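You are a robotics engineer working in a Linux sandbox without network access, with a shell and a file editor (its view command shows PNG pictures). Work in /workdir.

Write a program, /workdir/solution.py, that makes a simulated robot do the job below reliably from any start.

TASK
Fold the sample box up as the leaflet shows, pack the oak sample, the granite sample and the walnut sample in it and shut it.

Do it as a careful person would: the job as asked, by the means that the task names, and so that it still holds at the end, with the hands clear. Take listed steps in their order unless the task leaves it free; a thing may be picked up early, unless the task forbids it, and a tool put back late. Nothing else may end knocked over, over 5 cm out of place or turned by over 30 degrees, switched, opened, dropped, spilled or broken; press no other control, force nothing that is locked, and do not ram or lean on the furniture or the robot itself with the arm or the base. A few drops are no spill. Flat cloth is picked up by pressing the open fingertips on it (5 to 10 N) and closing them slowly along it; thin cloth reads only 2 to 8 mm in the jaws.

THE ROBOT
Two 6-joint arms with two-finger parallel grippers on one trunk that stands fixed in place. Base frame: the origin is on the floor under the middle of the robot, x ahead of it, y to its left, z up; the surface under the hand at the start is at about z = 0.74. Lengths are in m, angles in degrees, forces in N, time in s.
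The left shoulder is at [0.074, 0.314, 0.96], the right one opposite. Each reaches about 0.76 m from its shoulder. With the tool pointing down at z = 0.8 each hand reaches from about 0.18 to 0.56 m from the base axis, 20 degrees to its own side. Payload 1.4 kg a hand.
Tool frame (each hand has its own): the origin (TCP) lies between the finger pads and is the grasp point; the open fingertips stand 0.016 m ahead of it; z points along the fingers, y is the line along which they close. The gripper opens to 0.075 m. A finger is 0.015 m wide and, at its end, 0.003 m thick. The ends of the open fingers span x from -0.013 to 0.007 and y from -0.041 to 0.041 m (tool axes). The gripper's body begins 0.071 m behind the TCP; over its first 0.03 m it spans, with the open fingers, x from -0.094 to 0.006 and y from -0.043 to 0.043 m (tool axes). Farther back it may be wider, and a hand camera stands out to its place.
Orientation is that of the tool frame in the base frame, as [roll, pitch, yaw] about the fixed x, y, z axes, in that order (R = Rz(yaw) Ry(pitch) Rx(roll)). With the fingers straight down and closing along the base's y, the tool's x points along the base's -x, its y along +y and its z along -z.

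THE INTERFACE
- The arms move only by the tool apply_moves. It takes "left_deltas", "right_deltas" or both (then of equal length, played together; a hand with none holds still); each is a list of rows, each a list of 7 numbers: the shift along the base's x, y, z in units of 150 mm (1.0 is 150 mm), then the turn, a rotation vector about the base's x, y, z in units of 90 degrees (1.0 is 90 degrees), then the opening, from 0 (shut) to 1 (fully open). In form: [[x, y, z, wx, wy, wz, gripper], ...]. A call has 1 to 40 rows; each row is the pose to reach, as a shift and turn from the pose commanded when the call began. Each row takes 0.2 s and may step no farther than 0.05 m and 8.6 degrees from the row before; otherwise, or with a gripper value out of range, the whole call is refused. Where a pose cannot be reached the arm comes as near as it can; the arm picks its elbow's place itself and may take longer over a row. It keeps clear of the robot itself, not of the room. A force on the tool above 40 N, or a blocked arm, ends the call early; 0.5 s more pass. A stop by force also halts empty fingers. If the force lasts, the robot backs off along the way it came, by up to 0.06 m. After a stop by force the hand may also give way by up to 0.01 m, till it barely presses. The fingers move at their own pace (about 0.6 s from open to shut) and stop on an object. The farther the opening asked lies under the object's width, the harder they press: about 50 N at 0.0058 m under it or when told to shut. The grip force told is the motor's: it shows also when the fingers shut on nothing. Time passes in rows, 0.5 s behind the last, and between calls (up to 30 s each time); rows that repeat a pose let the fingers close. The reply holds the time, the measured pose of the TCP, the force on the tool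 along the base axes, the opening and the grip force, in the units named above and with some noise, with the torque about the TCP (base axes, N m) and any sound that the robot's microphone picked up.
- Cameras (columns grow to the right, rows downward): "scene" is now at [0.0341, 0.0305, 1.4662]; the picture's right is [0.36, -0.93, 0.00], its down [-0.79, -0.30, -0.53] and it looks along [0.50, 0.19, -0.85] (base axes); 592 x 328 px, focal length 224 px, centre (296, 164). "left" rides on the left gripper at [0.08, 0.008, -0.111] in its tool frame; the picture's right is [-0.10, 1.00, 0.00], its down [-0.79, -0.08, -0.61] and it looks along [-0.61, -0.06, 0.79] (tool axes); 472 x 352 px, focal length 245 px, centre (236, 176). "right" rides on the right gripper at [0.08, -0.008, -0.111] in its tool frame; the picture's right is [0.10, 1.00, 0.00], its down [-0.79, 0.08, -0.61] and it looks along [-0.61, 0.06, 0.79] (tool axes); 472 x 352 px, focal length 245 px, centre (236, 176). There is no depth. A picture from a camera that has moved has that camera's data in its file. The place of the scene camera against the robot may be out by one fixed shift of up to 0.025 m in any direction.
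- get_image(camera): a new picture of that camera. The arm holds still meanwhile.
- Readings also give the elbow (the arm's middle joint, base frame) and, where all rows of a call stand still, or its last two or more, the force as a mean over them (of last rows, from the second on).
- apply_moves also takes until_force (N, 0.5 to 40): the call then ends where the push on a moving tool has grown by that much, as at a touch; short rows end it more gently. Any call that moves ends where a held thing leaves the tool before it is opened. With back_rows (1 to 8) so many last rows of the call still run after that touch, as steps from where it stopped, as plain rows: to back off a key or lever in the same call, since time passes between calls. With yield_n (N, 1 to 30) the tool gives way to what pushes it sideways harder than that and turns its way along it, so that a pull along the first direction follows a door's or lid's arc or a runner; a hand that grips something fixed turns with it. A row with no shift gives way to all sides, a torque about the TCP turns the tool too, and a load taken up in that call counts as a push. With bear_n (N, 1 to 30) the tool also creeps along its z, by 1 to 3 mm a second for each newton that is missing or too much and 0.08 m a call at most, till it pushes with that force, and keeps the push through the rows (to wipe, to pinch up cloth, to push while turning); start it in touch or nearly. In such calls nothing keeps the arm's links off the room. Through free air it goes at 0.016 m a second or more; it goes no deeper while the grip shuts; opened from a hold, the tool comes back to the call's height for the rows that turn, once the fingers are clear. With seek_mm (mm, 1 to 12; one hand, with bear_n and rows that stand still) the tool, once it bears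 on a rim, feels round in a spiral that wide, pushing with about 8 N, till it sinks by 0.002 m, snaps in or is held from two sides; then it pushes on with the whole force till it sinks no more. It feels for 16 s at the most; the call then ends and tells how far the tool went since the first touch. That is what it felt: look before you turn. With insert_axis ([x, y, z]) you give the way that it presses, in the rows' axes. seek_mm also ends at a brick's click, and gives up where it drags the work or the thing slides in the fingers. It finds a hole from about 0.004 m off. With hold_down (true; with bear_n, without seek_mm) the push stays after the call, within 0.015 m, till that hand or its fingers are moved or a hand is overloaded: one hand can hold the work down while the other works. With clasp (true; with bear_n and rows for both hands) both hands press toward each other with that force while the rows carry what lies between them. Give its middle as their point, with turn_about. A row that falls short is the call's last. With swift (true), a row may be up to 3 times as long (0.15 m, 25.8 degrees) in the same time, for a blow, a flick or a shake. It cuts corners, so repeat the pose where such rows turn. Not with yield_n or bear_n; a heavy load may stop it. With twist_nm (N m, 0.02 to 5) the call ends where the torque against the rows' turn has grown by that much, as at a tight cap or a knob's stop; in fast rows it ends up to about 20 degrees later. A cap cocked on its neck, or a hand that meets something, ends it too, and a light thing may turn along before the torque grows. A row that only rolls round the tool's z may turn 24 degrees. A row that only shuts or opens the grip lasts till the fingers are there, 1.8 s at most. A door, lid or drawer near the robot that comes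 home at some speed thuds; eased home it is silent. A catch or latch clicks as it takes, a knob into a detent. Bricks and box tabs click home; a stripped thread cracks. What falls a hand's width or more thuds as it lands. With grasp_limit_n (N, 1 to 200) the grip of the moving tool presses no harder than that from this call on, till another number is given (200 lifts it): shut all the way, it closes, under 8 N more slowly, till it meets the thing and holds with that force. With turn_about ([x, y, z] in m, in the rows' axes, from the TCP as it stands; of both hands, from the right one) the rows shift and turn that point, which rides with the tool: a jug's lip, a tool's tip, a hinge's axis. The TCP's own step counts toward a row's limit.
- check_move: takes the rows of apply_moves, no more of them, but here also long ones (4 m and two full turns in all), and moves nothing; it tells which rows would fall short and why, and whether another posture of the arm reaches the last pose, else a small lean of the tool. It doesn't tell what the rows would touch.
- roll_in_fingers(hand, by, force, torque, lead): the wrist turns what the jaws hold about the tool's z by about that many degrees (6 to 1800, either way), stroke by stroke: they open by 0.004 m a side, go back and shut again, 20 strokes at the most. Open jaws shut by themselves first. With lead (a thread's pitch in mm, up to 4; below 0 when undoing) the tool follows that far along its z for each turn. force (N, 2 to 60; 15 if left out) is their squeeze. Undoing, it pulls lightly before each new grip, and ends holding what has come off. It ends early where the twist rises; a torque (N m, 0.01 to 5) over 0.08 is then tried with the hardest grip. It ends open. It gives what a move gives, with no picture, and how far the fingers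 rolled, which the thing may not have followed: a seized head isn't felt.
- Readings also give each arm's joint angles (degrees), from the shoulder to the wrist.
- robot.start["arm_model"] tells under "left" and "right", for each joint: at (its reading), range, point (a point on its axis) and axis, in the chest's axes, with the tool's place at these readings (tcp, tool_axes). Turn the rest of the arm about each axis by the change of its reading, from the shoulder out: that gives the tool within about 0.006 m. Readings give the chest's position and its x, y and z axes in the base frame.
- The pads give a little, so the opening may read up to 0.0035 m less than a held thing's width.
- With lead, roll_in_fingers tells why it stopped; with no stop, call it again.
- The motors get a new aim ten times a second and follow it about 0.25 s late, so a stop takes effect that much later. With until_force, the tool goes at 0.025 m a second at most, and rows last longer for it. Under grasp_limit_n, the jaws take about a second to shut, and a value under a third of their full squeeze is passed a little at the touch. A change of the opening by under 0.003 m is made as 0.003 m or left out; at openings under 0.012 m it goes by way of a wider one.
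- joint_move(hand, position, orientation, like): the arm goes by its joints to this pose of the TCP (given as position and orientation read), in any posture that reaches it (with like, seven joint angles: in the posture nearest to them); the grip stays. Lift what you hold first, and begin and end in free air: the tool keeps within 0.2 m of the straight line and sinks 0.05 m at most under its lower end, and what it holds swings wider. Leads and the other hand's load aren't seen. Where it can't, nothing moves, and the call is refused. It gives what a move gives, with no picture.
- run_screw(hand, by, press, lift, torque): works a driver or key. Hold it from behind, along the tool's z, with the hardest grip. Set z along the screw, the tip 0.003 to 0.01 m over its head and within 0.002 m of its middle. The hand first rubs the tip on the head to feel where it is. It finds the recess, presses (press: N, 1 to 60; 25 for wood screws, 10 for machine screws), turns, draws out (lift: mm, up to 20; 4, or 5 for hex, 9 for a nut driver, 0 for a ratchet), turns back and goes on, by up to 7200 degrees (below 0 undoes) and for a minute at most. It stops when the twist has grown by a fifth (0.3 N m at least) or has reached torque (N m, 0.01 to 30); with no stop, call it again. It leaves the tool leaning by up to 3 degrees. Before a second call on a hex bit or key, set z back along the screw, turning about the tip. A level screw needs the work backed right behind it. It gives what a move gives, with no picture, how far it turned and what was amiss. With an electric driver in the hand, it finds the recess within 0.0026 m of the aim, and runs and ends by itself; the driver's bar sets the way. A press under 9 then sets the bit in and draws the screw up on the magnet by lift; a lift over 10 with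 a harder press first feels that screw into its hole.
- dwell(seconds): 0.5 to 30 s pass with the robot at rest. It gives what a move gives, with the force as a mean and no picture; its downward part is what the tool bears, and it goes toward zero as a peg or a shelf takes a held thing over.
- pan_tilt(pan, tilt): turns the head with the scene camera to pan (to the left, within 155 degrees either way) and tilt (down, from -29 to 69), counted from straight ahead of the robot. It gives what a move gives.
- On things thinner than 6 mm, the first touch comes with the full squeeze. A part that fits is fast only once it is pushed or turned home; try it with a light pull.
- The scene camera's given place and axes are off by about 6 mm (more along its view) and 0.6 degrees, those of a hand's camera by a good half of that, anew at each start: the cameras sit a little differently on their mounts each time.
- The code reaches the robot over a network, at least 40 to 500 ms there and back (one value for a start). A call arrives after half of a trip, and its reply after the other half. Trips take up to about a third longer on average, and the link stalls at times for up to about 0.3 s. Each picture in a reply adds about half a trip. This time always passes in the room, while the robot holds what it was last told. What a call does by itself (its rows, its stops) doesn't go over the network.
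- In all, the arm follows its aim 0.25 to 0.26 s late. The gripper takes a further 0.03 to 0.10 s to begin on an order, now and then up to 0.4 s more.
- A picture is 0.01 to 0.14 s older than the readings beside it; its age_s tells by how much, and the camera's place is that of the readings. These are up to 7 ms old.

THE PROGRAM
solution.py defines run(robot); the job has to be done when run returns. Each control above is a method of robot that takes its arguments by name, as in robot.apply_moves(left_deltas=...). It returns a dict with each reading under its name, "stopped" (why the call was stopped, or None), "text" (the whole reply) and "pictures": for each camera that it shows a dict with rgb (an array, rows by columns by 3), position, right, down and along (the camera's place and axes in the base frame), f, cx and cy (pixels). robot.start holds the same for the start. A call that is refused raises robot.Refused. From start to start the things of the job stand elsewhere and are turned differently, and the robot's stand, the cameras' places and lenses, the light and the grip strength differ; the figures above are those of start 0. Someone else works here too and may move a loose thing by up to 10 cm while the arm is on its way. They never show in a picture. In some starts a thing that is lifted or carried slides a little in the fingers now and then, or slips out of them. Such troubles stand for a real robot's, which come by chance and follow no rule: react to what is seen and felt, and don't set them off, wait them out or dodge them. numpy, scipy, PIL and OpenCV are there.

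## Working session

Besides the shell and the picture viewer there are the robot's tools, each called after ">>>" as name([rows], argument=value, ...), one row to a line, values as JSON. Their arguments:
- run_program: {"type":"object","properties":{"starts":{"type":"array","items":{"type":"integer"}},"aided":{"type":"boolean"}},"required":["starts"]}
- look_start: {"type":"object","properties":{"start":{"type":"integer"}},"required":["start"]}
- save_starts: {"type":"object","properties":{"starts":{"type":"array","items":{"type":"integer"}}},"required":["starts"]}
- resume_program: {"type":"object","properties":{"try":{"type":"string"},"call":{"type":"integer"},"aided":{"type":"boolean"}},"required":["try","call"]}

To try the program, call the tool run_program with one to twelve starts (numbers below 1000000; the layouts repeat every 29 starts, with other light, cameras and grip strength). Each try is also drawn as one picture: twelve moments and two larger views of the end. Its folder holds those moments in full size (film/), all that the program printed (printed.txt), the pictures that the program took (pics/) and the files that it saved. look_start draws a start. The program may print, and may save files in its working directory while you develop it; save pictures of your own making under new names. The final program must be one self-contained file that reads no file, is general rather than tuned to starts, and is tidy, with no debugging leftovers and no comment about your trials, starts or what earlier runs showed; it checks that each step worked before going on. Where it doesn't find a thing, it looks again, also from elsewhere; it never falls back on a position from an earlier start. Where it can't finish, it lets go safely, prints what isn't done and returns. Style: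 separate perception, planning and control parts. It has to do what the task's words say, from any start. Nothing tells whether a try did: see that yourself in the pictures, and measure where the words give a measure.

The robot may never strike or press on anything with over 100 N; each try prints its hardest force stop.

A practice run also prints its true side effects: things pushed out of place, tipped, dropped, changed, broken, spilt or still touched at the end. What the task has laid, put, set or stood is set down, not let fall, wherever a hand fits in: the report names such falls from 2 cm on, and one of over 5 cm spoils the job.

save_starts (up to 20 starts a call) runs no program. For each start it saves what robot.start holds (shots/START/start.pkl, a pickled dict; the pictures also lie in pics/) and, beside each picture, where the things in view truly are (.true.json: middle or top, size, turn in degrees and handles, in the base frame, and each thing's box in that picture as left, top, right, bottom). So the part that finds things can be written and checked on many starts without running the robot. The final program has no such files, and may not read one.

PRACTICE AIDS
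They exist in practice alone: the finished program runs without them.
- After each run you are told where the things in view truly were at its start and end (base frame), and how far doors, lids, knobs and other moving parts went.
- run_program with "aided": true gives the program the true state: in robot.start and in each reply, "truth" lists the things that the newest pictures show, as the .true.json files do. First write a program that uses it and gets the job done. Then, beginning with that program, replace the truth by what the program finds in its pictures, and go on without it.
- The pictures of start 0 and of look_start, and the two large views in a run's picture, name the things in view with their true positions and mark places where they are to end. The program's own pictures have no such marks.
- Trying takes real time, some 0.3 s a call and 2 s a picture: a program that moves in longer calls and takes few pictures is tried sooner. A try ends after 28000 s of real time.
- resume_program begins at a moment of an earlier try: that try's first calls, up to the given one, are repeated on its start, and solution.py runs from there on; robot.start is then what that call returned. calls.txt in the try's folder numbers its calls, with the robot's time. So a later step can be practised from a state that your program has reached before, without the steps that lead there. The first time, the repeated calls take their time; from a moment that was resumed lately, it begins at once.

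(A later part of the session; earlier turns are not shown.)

View /workdir/start0/pics/000_scene.png

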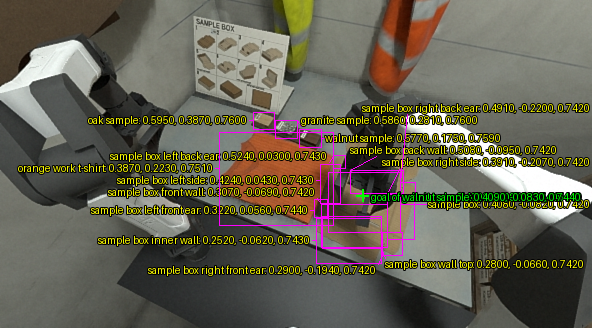

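```bash
cd /workdir; cat v/t5.py; echo ----; cat v/rect.py; echo ----; cat mont.py; ls runs | tr '\n' ' '; nproc; free -g; cat exp/lay.py; python3 - <<'P'
import json
for f in ['shots/0/pics/000_scene.true.json']:
    for t in json.load(open(f))['things']: print({k:v for k,v in t.items() if k!='box'})
P
```

```text
exec(open('/workdir/v/off.py').read())
ims=[]
f=pickle.load(open('runs/064_start2/film.pkl','rb'))
for i,nm in ((1,'oak'),(13,'oak'),(7,'oak'),(9,'granite'),(15,'granite'),(17,'walnut'),(23,'walnut'),(0,'oak'),(0,'granite'),(0,'walnut')):
    e=f[i];p=oldpic(e,np.array([.01,.03]));T={t['name']:t for t in e['truth']}
    if nm+' sample' not in T: continue
    t=T[nm+' sample'];c=t['centre'];xs,ys=span(c[0],.05,.0004),span(c[1],.06,.0004)
    o=np.dstack([p.overhead(p.rgb[...,k],xs,ys,t['foot_top_z'][1]) for k in (2,1,0)]);o=(255*(o/o.max())**.7).astype('u1')[::-1,::-1].copy()
    for k in range(0,301,25): o[:6,k:k+1]=255;o[k:k+1,:6]=255
    cv2.putText(o,f"{i} {t['yaw']}",(13,244),0,.6,(0,255,255),1);ims.append(o)
mont(ims,'v/a.png',5,1)
----
exec(open('/workdir/src/geo.py').read())
import sys; sys.path.insert(0,'/workdir')
from mont import mont
C=pickle.load(open('runs/025_start4/cal.pkl','rb'))
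t=C['truth']
for n in ('lid','left lid wing','right lid wing','left side','right side','front wall','back wall'): print(n,t['sample box '+n]['pivot'])
B=pose([*t['sample box']['centre'][:2],0.743])@turn(Z,9.8)
ims=[]
for i in (0,1,7,8,11,12):
    p=C['rec'][i]['pic']
    Tc=pose(p['position'],np.c_[p['right'],p['down'],p['along']])
    K=np.array([[p['f'],0,p['cx']-.5],[0,p['f'],p['cy']-.5],[0,0,1]])
    M=inverse(Tc)@B
    s=1.3
    A=np.array([[1/s/1000,0,-0.21],[0,-1/s/1000,0.17],[0,0,1]])
    H=K@M[:3][:,[0,1,3]]@A
    im=cv2.warpPerspective(p['rgb'][...,::-1],H,(int(540*s),int(340*s)),flags=cv2.WARP_INVERSE_MAP|cv2.INTER_CUBIC)
    im=(255*(im/255.)**.7).astype('u1')
    for (a,b) in [((-76.5,-151),(-76.5,151)),((76.5,-151),(76.5,151)),((-180,101.5),(310,101.5)),((-180,-101.5),(310,-101.5)),((-180,151),(310,151)),((-180,-151),(310,-151)),((-180.5,-151),(-180.5,151)),((310,-151),(310,151))]:
        f=lambda q:(int((q[0]+210)*s),int((170-q[1])*s))
        cv2.line(im,f(a),f(b),(255,0,0),1)
    ims.append(im)
mont(ims,'v/a.png',2,1)
----
import sys,cv2,numpy as np
def mont(files,out,cols,scale=1.0,label=True):
    ims=[]
    for f in files:
        im=cv2.imread(f) if isinstance(f,str) else f
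        im=cv2.resize(im,None,fx=scale,fy=scale,interpolation=cv2.INTER_CUBIC if scale>=1 else cv2.INTER_AREA)
        if label and isinstance(f,str): cv2.putText(im,f[-32:],(3,14),0,0.45,(0,255,255),1)
        ims.append(im)
    h=max(i.shape[0] for i in ims);w=max(i.shape[1] for i in ims)
    rows=(len(ims)+cols-1)//cols
    M=np.zeros((rows*h,cols*w,3),np.uint8)
    for k,i in enumerate(ims):
        M[k//cols*h:k//cols*h+i.shape[0],k%cols*w:k%cols*w+i.shape[1]]=i
    cv2.imwrite(out,M)
if __name__=='__main__':
    mont(sys.argv[4:],sys.argv[1],int(sys.argv[2]),float(sys.argv[3]))
003_start11 004_start11 005_start11 006_start11 007_start4 008_start4 009_start4 010_start4 011_start4 012_start4 013_start4 014_start4 015_start4 016_start4 017_start15 018_start15 019_start15 020_start15 021_start15 022_start15 023_start2 024_start4 025_start4 026_start15 026_start26 026_start27 026_start4 027_start2 028_start2 029_start2 030_start2 031_start2 032_start2 033_start2 034_start2 034_start4 035_start2 036_start2 037_start2 038_start2 039_start2 040_start2 041_start2 042_start2 043_start2 044_start2 045_start2 046_start2 047_start2 048_start2 049_start2 050_start2 051_start2 052_start2 053_start2 054_start2 055_start2 056_start2 057_start2 058_start2 059_start2 060_start2 061_start2 062_start2 063_start2 064_start2 065_start2 2
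               total        used        free      shared  buff/cache   available
Mem:               3           0           3           0           0           3
Swap:              0           0           0
import json,glob,numpy as np
LAY={}
for n in range(29):
    T={}
    for f in glob.glob(f'/workdir/shots/{n}/**/*.true.json',recursive=True):
        j=json.load(open(f));j=j if isinstance(j,list) else j.get('things',j)
        for t in j: T[t['name']]=t
    sh=[t for k,t in T.items() if 'shirt' in k];S=[T[k+' sample'] for k in ('oak','granite','walnut') if k+' sample' in T]
    c=T['granite sample']['centre'];a=np.radians((T['granite sample']['yaw']+90)%180-90);d=np.array([-np.sin(a),np.cos(a)])
    end=np.array(c[:2])-.15*d;b=T['sample box']
    LAY[n]=dict(shirt=sh[0]['centre'] if sh else None,end=end,mid=c[:2],box=b['centre'][:2],yaw=b['yaw']+90,byaw=np.degrees(a))
if __name__=='__main__':
    for n,l in LAY.items(): print(n,'shirt',l['shirt'] and l['shirt'][:2],'board end',l['end'].round(2),round(l['byaw']),'box',np.round(l['box'],2),l['yaw'])
{'name': 'sample box', 'centre': [0.408, -0.082, 0.742], 'size': [0.203, 0.153, 0.003], 'yaw': -97.0, 'tilt': 0, 'foot_top_z': [0.74, 0.744]}
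{'name': 'oak sample', 'centre': [0.595, 0.387, 0.76], 'size': [0.05, 0.075, 0.019], 'yaw': 175.0, 'tilt': 1, 'foot_top_z': [0.75, 0.77]}
{'name': 'sample box inside', 'top': [0.409, -0.083, 0.744], 'size': [0.176, 0.116], 'yaw': -97.0}
{'name': 'granite sample', 'centre': [0.586, 0.281, 0.76], 'size': [0.05, 0.075, 0.019], 'yaw': 175.0, 'tilt': 1, 'foot_top_z': [0.749, 0.77]}
{'name': 'walnut sample', 'centre': [0.577, 0.175, 0.759], 'size': [0.05, 0.075, 0.019], 'yaw': 175.0, 'tilt': 1, 'foot_top_z': [0.749, 0.769]}
{'name': 'sample box wall top', 'centre': [0.28, -0.066, 0.742], 'moves': 'turns', 'axis': [0.13, 0.99, 0.0], 'pivot': [0.283, -0.066, 0.742], 'now': -0.0, 'shut_open': [90.0, 0.0]}
{'name': 'sample box inner wall', 'centre': [0.252, -0.062, 0.743], 'handles': [[0.236, -0.06, 0.743]], 'moves': 'turns', 'axis': [0.13, 0.99, 0.0], 'pivot': [0.276, -0.065, 0.742], 'now': -0.0, 'shut_open': [90.0, 0.0]}
{'name': 'sample box front wall', 'centre': [0.307, -0.069, 0.742], 'moves': 'turns', 'axis': [0.13, 0.99, 0.0], 'pivot': [0.332, -0.072, 0.742], 'now': -0.0, 'shut_open': [90.0, 0.0]}
{'name': 'sample box left front ear', 'centre': [0.322, 0.056, 0.744], 'handles': [[0.298, 0.049, 0.745]], 'moves': 'turns', 'axis': [0.13, 0.99, 0.01], 'pivot': [0.351, 0.053, 0.743], 'now': 1.6, 'shut_open': [90.0, 0.0]}
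{'name': 'sample box right front ear', 'centre': [0.29, -0.194, 0.742], 'handles': [[0.268, -0.187, 0.742]], 'moves': 'turns', 'axis': [0.13, 0.99, 0.0], 'pivot': [0.319, -0.199, 0.742], 'now': -0.0, 'shut_open': [90.0, 0.0]}
{'name': 'sample box left side', 'centre': [0.424, 0.043, 0.743], 'moves': 'turns', 'axis': [0.99, -0.13, 0.0], 'pivot': [0.421, 0.018, 0.743], 'now': 0.1, 'shut_open': [90.0, 0.0]}
{'name': 'sample box right side', 'centre': [0.391, -0.207, 0.742], 'moves': 'turns', 'axis': [-0.99, 0.13, 0.0], 'pivot': [0.395, -0.183, 0.742], 'now': 0.0, 'shut_open': [90.0, 0.0]}
{'name': 'sample box back wall', 'centre': [0.508, -0.095, 0.742], 'moves': 'turns', 'axis': [-0.13, -0.99, 0.0], 'pivot': [0.484, -0.092, 0.742], 'now': 0.0, 'shut_open': [90.0, 0.0]}
{'name': 'sample box left back ear', 'centre': [0.524, 0.03, 0.743], 'handles': [[0.543, 0.017, 0.743]], 'moves': 'turns', 'axis': [-0.13, -0.99, -0.01], 'pivot': [0.496, 0.034, 0.743], 'now': -0.0, 'shut_open': [90.0, 0.0]}
{'name': 'orange work t-shirt', 'centre': [0.387, 0.223, 0.751], 'corners': [[0.249, 0.066, 0.766], [0.524, 0.064, 0.747], [0.528, 0.387, 0.752], [0.245, 0.385, 0.75]], 'top_z': 0.773, 'own_corners': [[0.342, 0.38, 0.749], [0.434, 0.38, 0.75], [0.487, 0.278, 0.75], [0.286, 0.278, 0.75]], 'lies_open': 0.28, 'neck': [0.387, 0.406, 0.742]}
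{'name': 'sample box right back ear', 'centre': [0.491, -0.22, 0.742], 'handles': [[0.513, -0.219, 0.742]], 'moves': 'turns', 'axis': [-0.13, -0.99, 0.0], 'pivot': [0.464, -0.217, 0.742], 'now': 0.0, 'shut_open': [90.0, 0.0]}
```

```bash
cd /workdir; python3 exp/lay.py; ls runs/060_start2 | head -20; grep -l "click" runs/*/printed.txt; cat v/t3.py | head -30
```

```text
0 shirt [0.387, 0.223] board end [0.57 0.13] -5 box [ 0.41 -0.08] -7.0
1 shirt [0.437, 0.073] board end [ 0.68 -0.12] 0 box [ 0.47 -0.3 ] -12.0
2 shirt [0.437, 0.073] board end [ 0.67 -0.12] 2 box [ 0.45 -0.3 ] -36.0
3 shirt [0.337, 0.173] board end [ 0.54 -0.03] -2 box [ 0.44 -0.26] -20.0
4 shirt [0.387, 0.173] board end [ 0.59 -0.02] 2 box [ 0.46 -0.2 ] 10.0
5 shirt None board end [ 0.53 -0.17] -1 box [ 0.34 -0.36] 10.0
6 shirt [0.387, 0.173] board end [0.57 0.02] 0 box [ 0.4  -0.19] -25.0
7 shirt None board end [ 0.66 -0.11] 1 box [ 0.42 -0.23] -24.0
8 shirt [0.337, 0.173] board end [0.55 0.02] 3 box [ 0.41 -0.18] -18.0
9 shirt None board end [ 0.63 -0.03] 18 box [ 0.32 -0.21] -7.0
10 shirt [0.337, 0.223] board end [0.56 0.03] -7 box [ 0.4  -0.21] -25.0
11 shirt [0.337, 0.073] board end [ 0.53 -0.11] -2 box [ 0.44 -0.33] 9.0
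12 shirt [0.337, 0.173] board end [ 0.55 -0.03] -2 box [ 0.45 -0.27] -19.0
13 shirt [0.337, 0.073] board end [ 0.58 -0.13] 6 box [ 0.4  -0.34] 9.0
14 shirt None board end [ 0.54 -0.12] -10 box [ 0.37 -0.26] -22.0
15 shirt [0.337, 0.123] board end [ 0.59 -0.07] 8 box [ 0.41 -0.22] -8.0
16 shirt [0.387, 0.073] board end [ 0.57 -0.08] 0 box [ 0.46 -0.27] -19.0
17 shirt [0.437, 0.223] board end [0.62 0.03] -2 box [ 0.45 -0.13] -30.0
18 shirt [0.387, 0.173] board end [0.6  0.01] 6 box [ 0.49 -0.2 ] -35.0
19 shirt None board end [ 0.55 -0.12] -3 box [ 0.31 -0.26] -17.0
20 shirt None board end [ 0.57 -0.04] -1 box [ 0.42 -0.23] -19.0
21 shirt [0.337, 0.073] board end [ 0.53 -0.06] 1 box [ 0.44 -0.37] -23.0
22 shirt [0.337, 0.223] board end [0.54 0.03] -12 box [ 0.4 -0.2] -37.0
23 shirt None board end [ 0.54 -0.07] -1 box [ 0.45 -0.28] 1.0
24 shirt None board end [ 0.58 -0.03] 1 box [ 0.38 -0.15] -29.0
25 shirt None board end [ 0.56 -0.07] -2 box [ 0.43 -0.27] 6.0
26 shirt [0.337, 0.123] board end [ 0.62 -0.07] 10 box [ 0.4  -0.27] -2.0
27 shirt [0.337, 0.173] board end [ 0.59 -0.03] 0 box [ 0.41 -0.26] -11.0
28 shirt None board end [ 0.53 -0.01] 1 box [ 0.45 -0.28] 2.0
calls.txt
film
film.pkl
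film.png
pics
printed.txt
solution.py
states.pkl
runs/052_start2/printed.txt
exec(open('/workdir/v/off.py').read())
for r in sorted(glob.glob('runs/*/film.pkl')):
    if r[5:8] not in ('026','027','028','029','034','065'): continue
    for e in pickle.load(open(r,'rb')):
        if e['cam']=='scene':
            p=oldpic(e);T={t['name']:t for t in e['truth']};bt=T['sample box'];sh=T.get('orange work t-shirt')
            b=find_box(p,{});be=find_bench(p)
            print(r,((b.pose[:2,3]-bt['centre'][:2])*1000).round(),round(wrap(heading(b.pose[:,0])-bt['yaw']-90)),be and np.round(be,3),sh and np.array(sh['centre'][:2]*2)[[0,1,3]]-[.157,.637,.157]);break
```

```bash
cd /workdir; for r in 051 052 053; do echo "== $r"; awk '/^def run\(robot\)/{p=1} p' runs/${r}_start2/solution.py; done; cat runs/052_start2/printed.txt | cut -c1-220; echo; for r in 049 050; do awk '/^def run\(robot\)/{p=1} p' runs/${r}_start2/solution.py; done; cut -c1-220 runs/050_start2/printed.txt
```

```text
== 051
def run(robot):
    g=Rig(robot);L,R=g.L,g.R;B=g.box()
    G=lambda z:hand(B,-73.1,0,z,-90,0,8)
    take(g,R,G(15),30);state(g,peek=1);g.log('squeezed',R)
    g.move({R:[aim(G(15),0,F=-12*Z)]},hold=3);state(g,peek=1);g.log('down',R)
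    g.move({R:[aim(G(15),0,F=-12*Z)]},hold=5,grasp_limit_n=14);state(g,peek=1);g.log('light',R);print(R.gf)
    g.move({R:[aim(G(5),0,F=-12*Z)]},hold=3,step=3);state(g,peek=1);g.log('down',R)
    g.move({R:[aim(G(5),0)]},grasp_limit_n=200)
    leave(g,R,G(5),gap=30)
    B,A=survey(g,hand(B,-20,0,110,-90,30,10));g.log('rolled')
== 052
def run(robot):
    g=Rig(robot);L,R=g.L,g.R;B=g.box()
    T=hand(B,-72,0,54,-30,0,0)
    g.swing({R:aim(up(T,30),0)})
    for F in (8,16,28):
        g.move({R:[aim(T,0,F=-F*Z)]},hold=3);state(g,peek=1);g.log('press',R)
    g.move({R:[aim(T,0),aim(up(T,40),0)]})
    B,A=survey(g,hand(B,-20,0,110,-90,30,10));g.log('rolled')
    g.wait(30);state(g,peek=1);g.log('later')
== 053
def run(robot):
    g=Rig(robot);L,R=g.L,g.R
    B,A=survey(g,hand(g.box(),-60,0,150,-90,0,10));print({k:round(v) for k,v in A.items()})
    for s in (1,-1):
        fold_ear(g,B,A,('back ear',s),160);B,A=survey(g,hand(B,-60,0,150,-90,0,10));g.log('ear done')
    park(g,R);let_go(g,L);state(g)
  says: ['heard: click, click']
[179] press: box [0.346, -0.423, 0.742] 90.0 t0 IW=97 WT=82 FW=90 RS=90 LS=92 RBE=-22 | r tip [-64   8  51] err [ 7  7 -3] [ 2 -1  1] F [0 2 9] w0
[181] press: box [0.346, -0.423, 0.742] 90.0 t0 IW=94 WT=85 FW=90 RS=90 LS=92 RBE=-22 | r tip [-64   8  50] err [ 8  7 -4] [ 2 -1  1] F [ 1  1 17] w0
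[183] press: box [0.346, -0.423, 0.742] 90.0 t0 IW=86 WT=95 FW=90 RS=90 LS=92 LBE=-30 | r tip [-62  11  45] err [ 9 11 -9] [ 3 -2  1] F [ 1  1 27] w0
[186] rolled: box [0.346, -0.423, 0.742] 90.0 t0 IW=86 WT=93 FW=89 RS=90 LS=92 RBE=-22
[188] later: box [0.346, -0.423, 0.742] 90.0 t0 IW=86 WT=93 FW=89 RS=90 LS=92 RBE=-21

def run(robot):
    g=Rig(robot);L,R=g.L,g.R;B=g.box()
    roll_front(g,B);B,A=survey(g,hand(B,-60,0,150,-90,0,10));g.log('rolled')
def run(robot):
    g=Rig(robot);L,R=g.L,g.R;B=g.box()
    print(list(robot.start))
    for v in (0,):
        T=hand(B,-72,v,54,0,0,0)@turn(Z,0)
        T=hand(B,-72,v,54,-90+60,0,0)
        g.swing({R:aim(up(T,30),0)});g.move({R:[aim(T,0),aim(T,0,F=-15*Z)]},hold=3);state(g,peek=1);g.log('press',R)
        g.move({R:[aim(T,0,F=-30*Z)]},hold=3);state(g,peek=1);g.log('press',R);print(g.last['text'])
        g.move({R:[aim(T,0),aim(up(T,40),0)]})
    B,A=survey(g,hand(B,-20,0,110,-90,30,10));g.log('rolled')
['stopped', 'text', 'clock', 'left_position', 'left_orientation', 'left_ft_force', 'left_wrist_torque', 'left_gripper_width', 'left_grip_force', 'left_joint angles', 'left_elbow', 'right_position', 'right_orientation', '
[164] press: box [0.346, -0.422, 0.742] 90.0 t0 IW=107 WT=70 FW=90 RS=90 LS=92 RBE=-22 | r tip [-70   2  54] err [2 2 0] [1 0 0] F [ 0  0 17] w0
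[166] press: box [0.346, -0.422, 0.742] 90.0 t0 IW=107 WT=71 FW=90 RS=90 LS=92 RBE=-22 | r tip [-66   6  48] err [ 5  6 -6] [ 1 -1  0] F [ 0  1 29] w0
clock: 397.7
left_position: [0.3314, -0.1729, 0.7657]
left_orientation: [-148.0, -2.3, -148.6]
left_ft_force: [-1.7, 0.9, 11.3]
left_mean force: [-0.45, 1.59, 10.82]
left_wrist_torque: [0.06, 0.04, -0.04]
left_gripper_width: 0.0
left_grip_force: 42.2
left_joint angles: [54.2, 50.6, 0.0, 92.5, 5.1, 85.7, 87.5]
left_elbow: [0.1911, 0.118, 1.127]
right_position: [0.3419, -0.4855, 0.8027]
right_orientation: [176.1, -0.9, -118.0]
right_ft_force: [-1.2, 0.1, 28.7]
right_mean force: [-0.62, -0.19, 28.86]
right_wrist_torque: [0.01, -0.33, 0.01]
right_gripper_width: 0.0
right_grip_force: 38.5
right_joint angles: [-25.5, 29.2, 0.0, 110.6, 44.1, 90.8, -87.4]
right_elbow: [0.194, -0.364, 1.1898]
right joints allow a turn about the tool's z of: [220.0, -20.0]
chest position: [-0.0003, 0.0004, 0.9601]
chest axes: [[1.0, 0.0, 0.0004], [0.0, 1.0, -0.0005], [-0.0004, 0.0005, 1.0]]
head pan, tilt: [-25.0, 54.9]
[169] rolled: box [0.346, -0.422, 0.742] 90.0 t0 IW=107 WT=70 FW=90 RS=90 LS=92 RBE=-22
```

```bash
cd /workdir; for r in 044 046 048 057 060 062 064; do echo "== $r"; awk '/^def run\(robot\)/{p=1} p' runs/${r}_start2/solution.py; done; cut -c1-200 runs/064_start2/printed.txt | tail -32; cut -c1-200 runs/065_start2/printed.txt
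```

```text
== 044
def run(robot):
    g=Rig(robot);L,R=g.L,g.R
    B,A=state(g)
    for s in (-1,1):
        fork_side(g,B,s,A['side',s],32);turn_side(g,B,s,A['side',s]);park(g,R);B,A=state(g);g.log('rest')
== 046
def run(robot):
    g=Rig(robot);L,R=g.L,g.R
    B,A=state(g)
    for s,kw in ((1,dict(wait=30)),(-1,dict(xi=50,press=32,top=168))):
        close_side(g,B,s,**kw);park(g,R);B,A=state(g);g.log('rest')
    g.wait(30);B,A=state(g);g.log('rest')
== 048
def run(robot):
    g=Rig(robot);L,R=g.L,g.R;B=g.box()
    roll_front(g,B);B,A=survey(g,hand(B,-60,0,150,-90,0,10));g.log('rolled')
== 057
def run(robot):
    g=Rig(robot);L,R=g.L,g.R;B=g.box()
    k=('wing',-1);C,r=crease(B,k,205);flip=-1
    lift_pass(g,C,r,flip);B,A=survey(g,hand(B,130,0,170,-90,0,10));g.log('pass 1')
    C,r=crease(B,k,205)
    if A[k]>10:
        fold_pass(g,C,r,flip,A[k],110,70-r*np.cos(np.radians(A[k])));B,A=survey(g,hand(B,130,0,170,-90,0,10));g.log('pass 2')
        C,r=crease(B,k,205)
        fold_pass(g,C,r,flip,A[k],168,min(45,70-r*np.cos(np.radians(A[k]))));B,A=survey(g,hand(B,130,0,170,-90,0,10));g.log('pass 3')
== 060
def run(robot):
    g=Rig(robot);L,R=g.L,g.R;B=g.box()
    tip_back(g,B,place(.35,-.205,90));park(g,R);state(g);g.log('end')
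== 062
def run(robot):
    g=Rig(robot);L,R=g.L,g.R;B=g.box()
    shut(g,B,40)
== 064
def run(robot):
    g=Rig(robot);L,R=g.L,g.R;B=g.box()
    park(g,R);B,A=state(g)
    for name,arm,v in (('oak',L,57),('granite',L,0),('walnut',R,-57)):
        how=pick(g,arm,true_sample(g,name))
        put(g,arm,B,v,how);park(g,arm);B,A=state(g);g.log(name)
    shut(g,B,A['back'])
[328] over: box [0.344, -0.208, 0.741] 91.0 t0 RS=91 BW=36 LBE=88 LLW=92 | l tip [ 0 57 75] err [ 0  0 -2] [0 0 0] F [8 4 0] w50
[331] set: box [0.343, -0.208, 0.741] 91.0 t0  | l tip [ 1 57 10] err [ 1  0 -1] [0 0 0] F [6 3 5] w50
[336] oak: box [0.34, -0.206, 0.741] 91.0 t0 LFE=90 LS=90
left (30, 45, 5, 10)
[342] down: box [0.34, -0.206, 0.741] 91.0 t0  | l tip [ 235 -334   20] err [-2  0  2] [0 0 0] F [-1 -2  2] w75
  says: ['stopped in row 3 (left hand): the held thing left the tool; the commanded pose is now the measured one']
[344] shut: box [0.34, -0.206, 0.741] 91.0 t0  | l tip [ 236 -336   19] err [0 0 0] [0 0 0] F [2 5 2] w60
[346] up: box [0.34, -0.206, 0.741] 91.0 t0  | l tip [ 252 -301   57] err [  5  10 -21] [ 4 -2  0] F [-4 -8 -3] w51
left (180, 25, 0, 0)
[352] over: box [0.34, -0.206, 0.741] 91.0 t0 RFE=90 | l tip [ 8 -2 73] err [-2 -2 -4] [0 0 0] F [0 0 0] w51
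[355] set: box [0.34, -0.206, 0.741] 91.0 t0  | l tip [11  3 11] err [ 2  3 -1] [0 0 0] F [1 1 4] w50
[360] granite: box [0.34, -0.206, 0.741] 91.0 t0 
right (30, 45, 10, 0)
[367] down: box [0.34, -0.206, 0.741] 91.0 t0  | r tip [ 116 -336   24] err [1 0 3] [0 0 0] F [-1  0  2] w75
[369] shut: box [0.34, -0.206, 0.741] 91.0 t0  | r tip [ 117 -339   26] err [ 2 -3  5] [-1  0  0] F [-1  0  2] w51
[371] up: box [0.34, -0.206, 0.741] 91.0 t0  | r tip [ 105 -311   75] err [-2  1 -6] [0 0 0] F [ 3 -7 -1] w50
right (0, 35, 0, 12)
[376] over: box [0.34, -0.206, 0.741] 91.0 t0  | r tip [ 12 -56  78] err [ 0  1 -2] [0 0 0] F [-1  2  1] w50
[379] set: box [0.34, -0.206, 0.741] 91.0 t0  | r tip [ 13 -57  16] err [1 0 2] [0 0 0] F [-1  0  8] w50
[384] walnut: box [0.341, -0.206, 0.741] 91.0 t0 RS=90
[386] stop: box [0.341, -0.206, 0.741] 91.0 t0  | r tip [-82   0  41] err [ 0  0 -1] [0 0 0] F [-1  0  1] w0
[388] under: box [0.341, -0.206, 0.741] 91.0 t0  | l tip [223  -2  85] err [-5 -2  5] [ 0 -1  2] F [3 2 3] w0
[390] push: box [0.341, -0.206, 0.741] 91.0 t0 BW=90 RBE=90 L=62 | l tip [-15  -3  98] err [-4 -2  3] [-2 -1  1] F [7 4 2] w0
[393] ready: box [0.341, -0.206, 0.741] 91.0 t0 LBE=90 | r tip [-109   -1   54] err [ 0 -1 -2] [0 0 0] F [-1  0  0] w0
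[395] tuck: box [0.341, -0.206, 0.741] 91.0 t0 L=63 LF=74 | r tip [-82   1  56] err [4 1 0] [ 0 -1  0] F [-4 -2 -2] w0 | l tip [-14  -2  95] err [-4 -2  1] [-2 -2  1] F [5 3 4] w0
[397] tuck: box [0.341, -0.206, 0.741] 91.0 t0 L=62 LF=92 | r tip [-71   1  55] err [ 3  1 -1] [ 0 -1  0] F [-6 -1 -4] w0 | l tip [-14  -2  96] err [-3 -1  1] [-2 -2  1] F [7 2 6] w0
[399] tuck: box [0.341, -0.206, 0.741] 91.0 t0 LF=111 | r tip [-58   1  54] err [ 7  0 -2] [ 0 -1  0] F [-6 -3 -4] w0 | l tip [-14  -2  96] err [-3 -2  1] [-2 -2  1] F [6 2 5] w0
[403] in: box [0.341, -0.205, 0.741] 91.0 t0 BW=86 L=83 LF=104 | r tip [-61   0  53] err [ 4  0 -3] [0 0 0] F [-6 -3 -5] w0 | l tip [-14  -2  68] err [ 6 -2 -2] [ 0 -4  2] F [ 9  3 10] w0
[406] away: box [0.341, -0.204, 0.741] 91.0 t0 BW=88 L=95 LF=85 | l tip [-12   1  47] err [  9   1 -22] [ 0 -6  2] F [2 0 4] w0
[408] home: box [0.341, -0.204, 0.741] 91.0 t0 BW=90 L=92 LF=88 | l tip [-13   3  43] err [  9   3 -11] [ 0 -5  2] F [ 1  0 14] w0
[410] free: box [0.341, -0.204, 0.741] 91.0 t0 BW=87 LF=86
[413] later: box [0.341, -0.204, 0.741] 91.0 t0 
[49] begin: box [0.425, -0.307, 0.742] -35.0 t0 
[52] landed: box [0.425, -0.307, 0.741] -35.0 t0  | r tip [  -6 -119    0] err [-6 -1 -1] [-1  0  0] F [-1 -1 27] w75
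[53] squeezed 14.8: box [0.424, -0.308, 0.741] -35.0 t0  | r tip [  -4 -116    1] err [-3  0  0] [-1  1  0] F [-1 -7 28] w70
[55] lifted 50 0.0: box [0.427, -0.304, 0.741] -35.0 t0 RS=20 | r tip [  -2 -105   17] err [-2  2 -4] [0 0 0] F [-3 -8 20] w51
[58] pass: box [0.427, -0.304, 0.742] -35.0 t0 
[61] landed: box [0.427, -0.304, 0.741] -35.0 t0  | r tip [  -2 -119    1] err [-2 -4 -2] [0 1 0] F [-1  0 28] w75
[62] squeezed 14.6: box [0.427, -0.304, 0.741] -35.0 t0  | r tip [  -1 -114    2] err [-1 -1 -1] [0 1 0] F [-1 -7 28] w70
[64] lifted 93 15.3: box [0.438, -0.29, 0.741] -35.0 t0 RS=57 | r tip [   1 -101   15] err [ 1 -5 -1] [-2  0 -1] F [-2 -8 21] w43
[66] closed 13.8: box [0.439, -0.288, 0.741] -35.0 t0 RS=78 | r tip [  1 -92  28] err [ 1 -6 18] [-3  0  0] F [ 1 -5 28] w20
[69] pass: box [0.447, -0.278, 0.742] -34.0 t0 RS=39
Traceback (most recent call last):
  File "solution.py", line 711, in run
    B,A=fold_flap(g,B,('side',-1),0,-1,(50,120,161),(-20,-60,150,0,0,10))
        ~~~~~~~~~^^^^^^^^^^^^^^^^^^^^^^^^^^^^^^^^^^^^^^^^^^^^^^^^^^^^^^^^
  File "solution.py", line 613, in fold_flap
    if a<top*.35: raise Trouble('flap')
                  ^^^^^^^^^^^^^^^^^^^^^
<run_path>.Trouble: flap
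```

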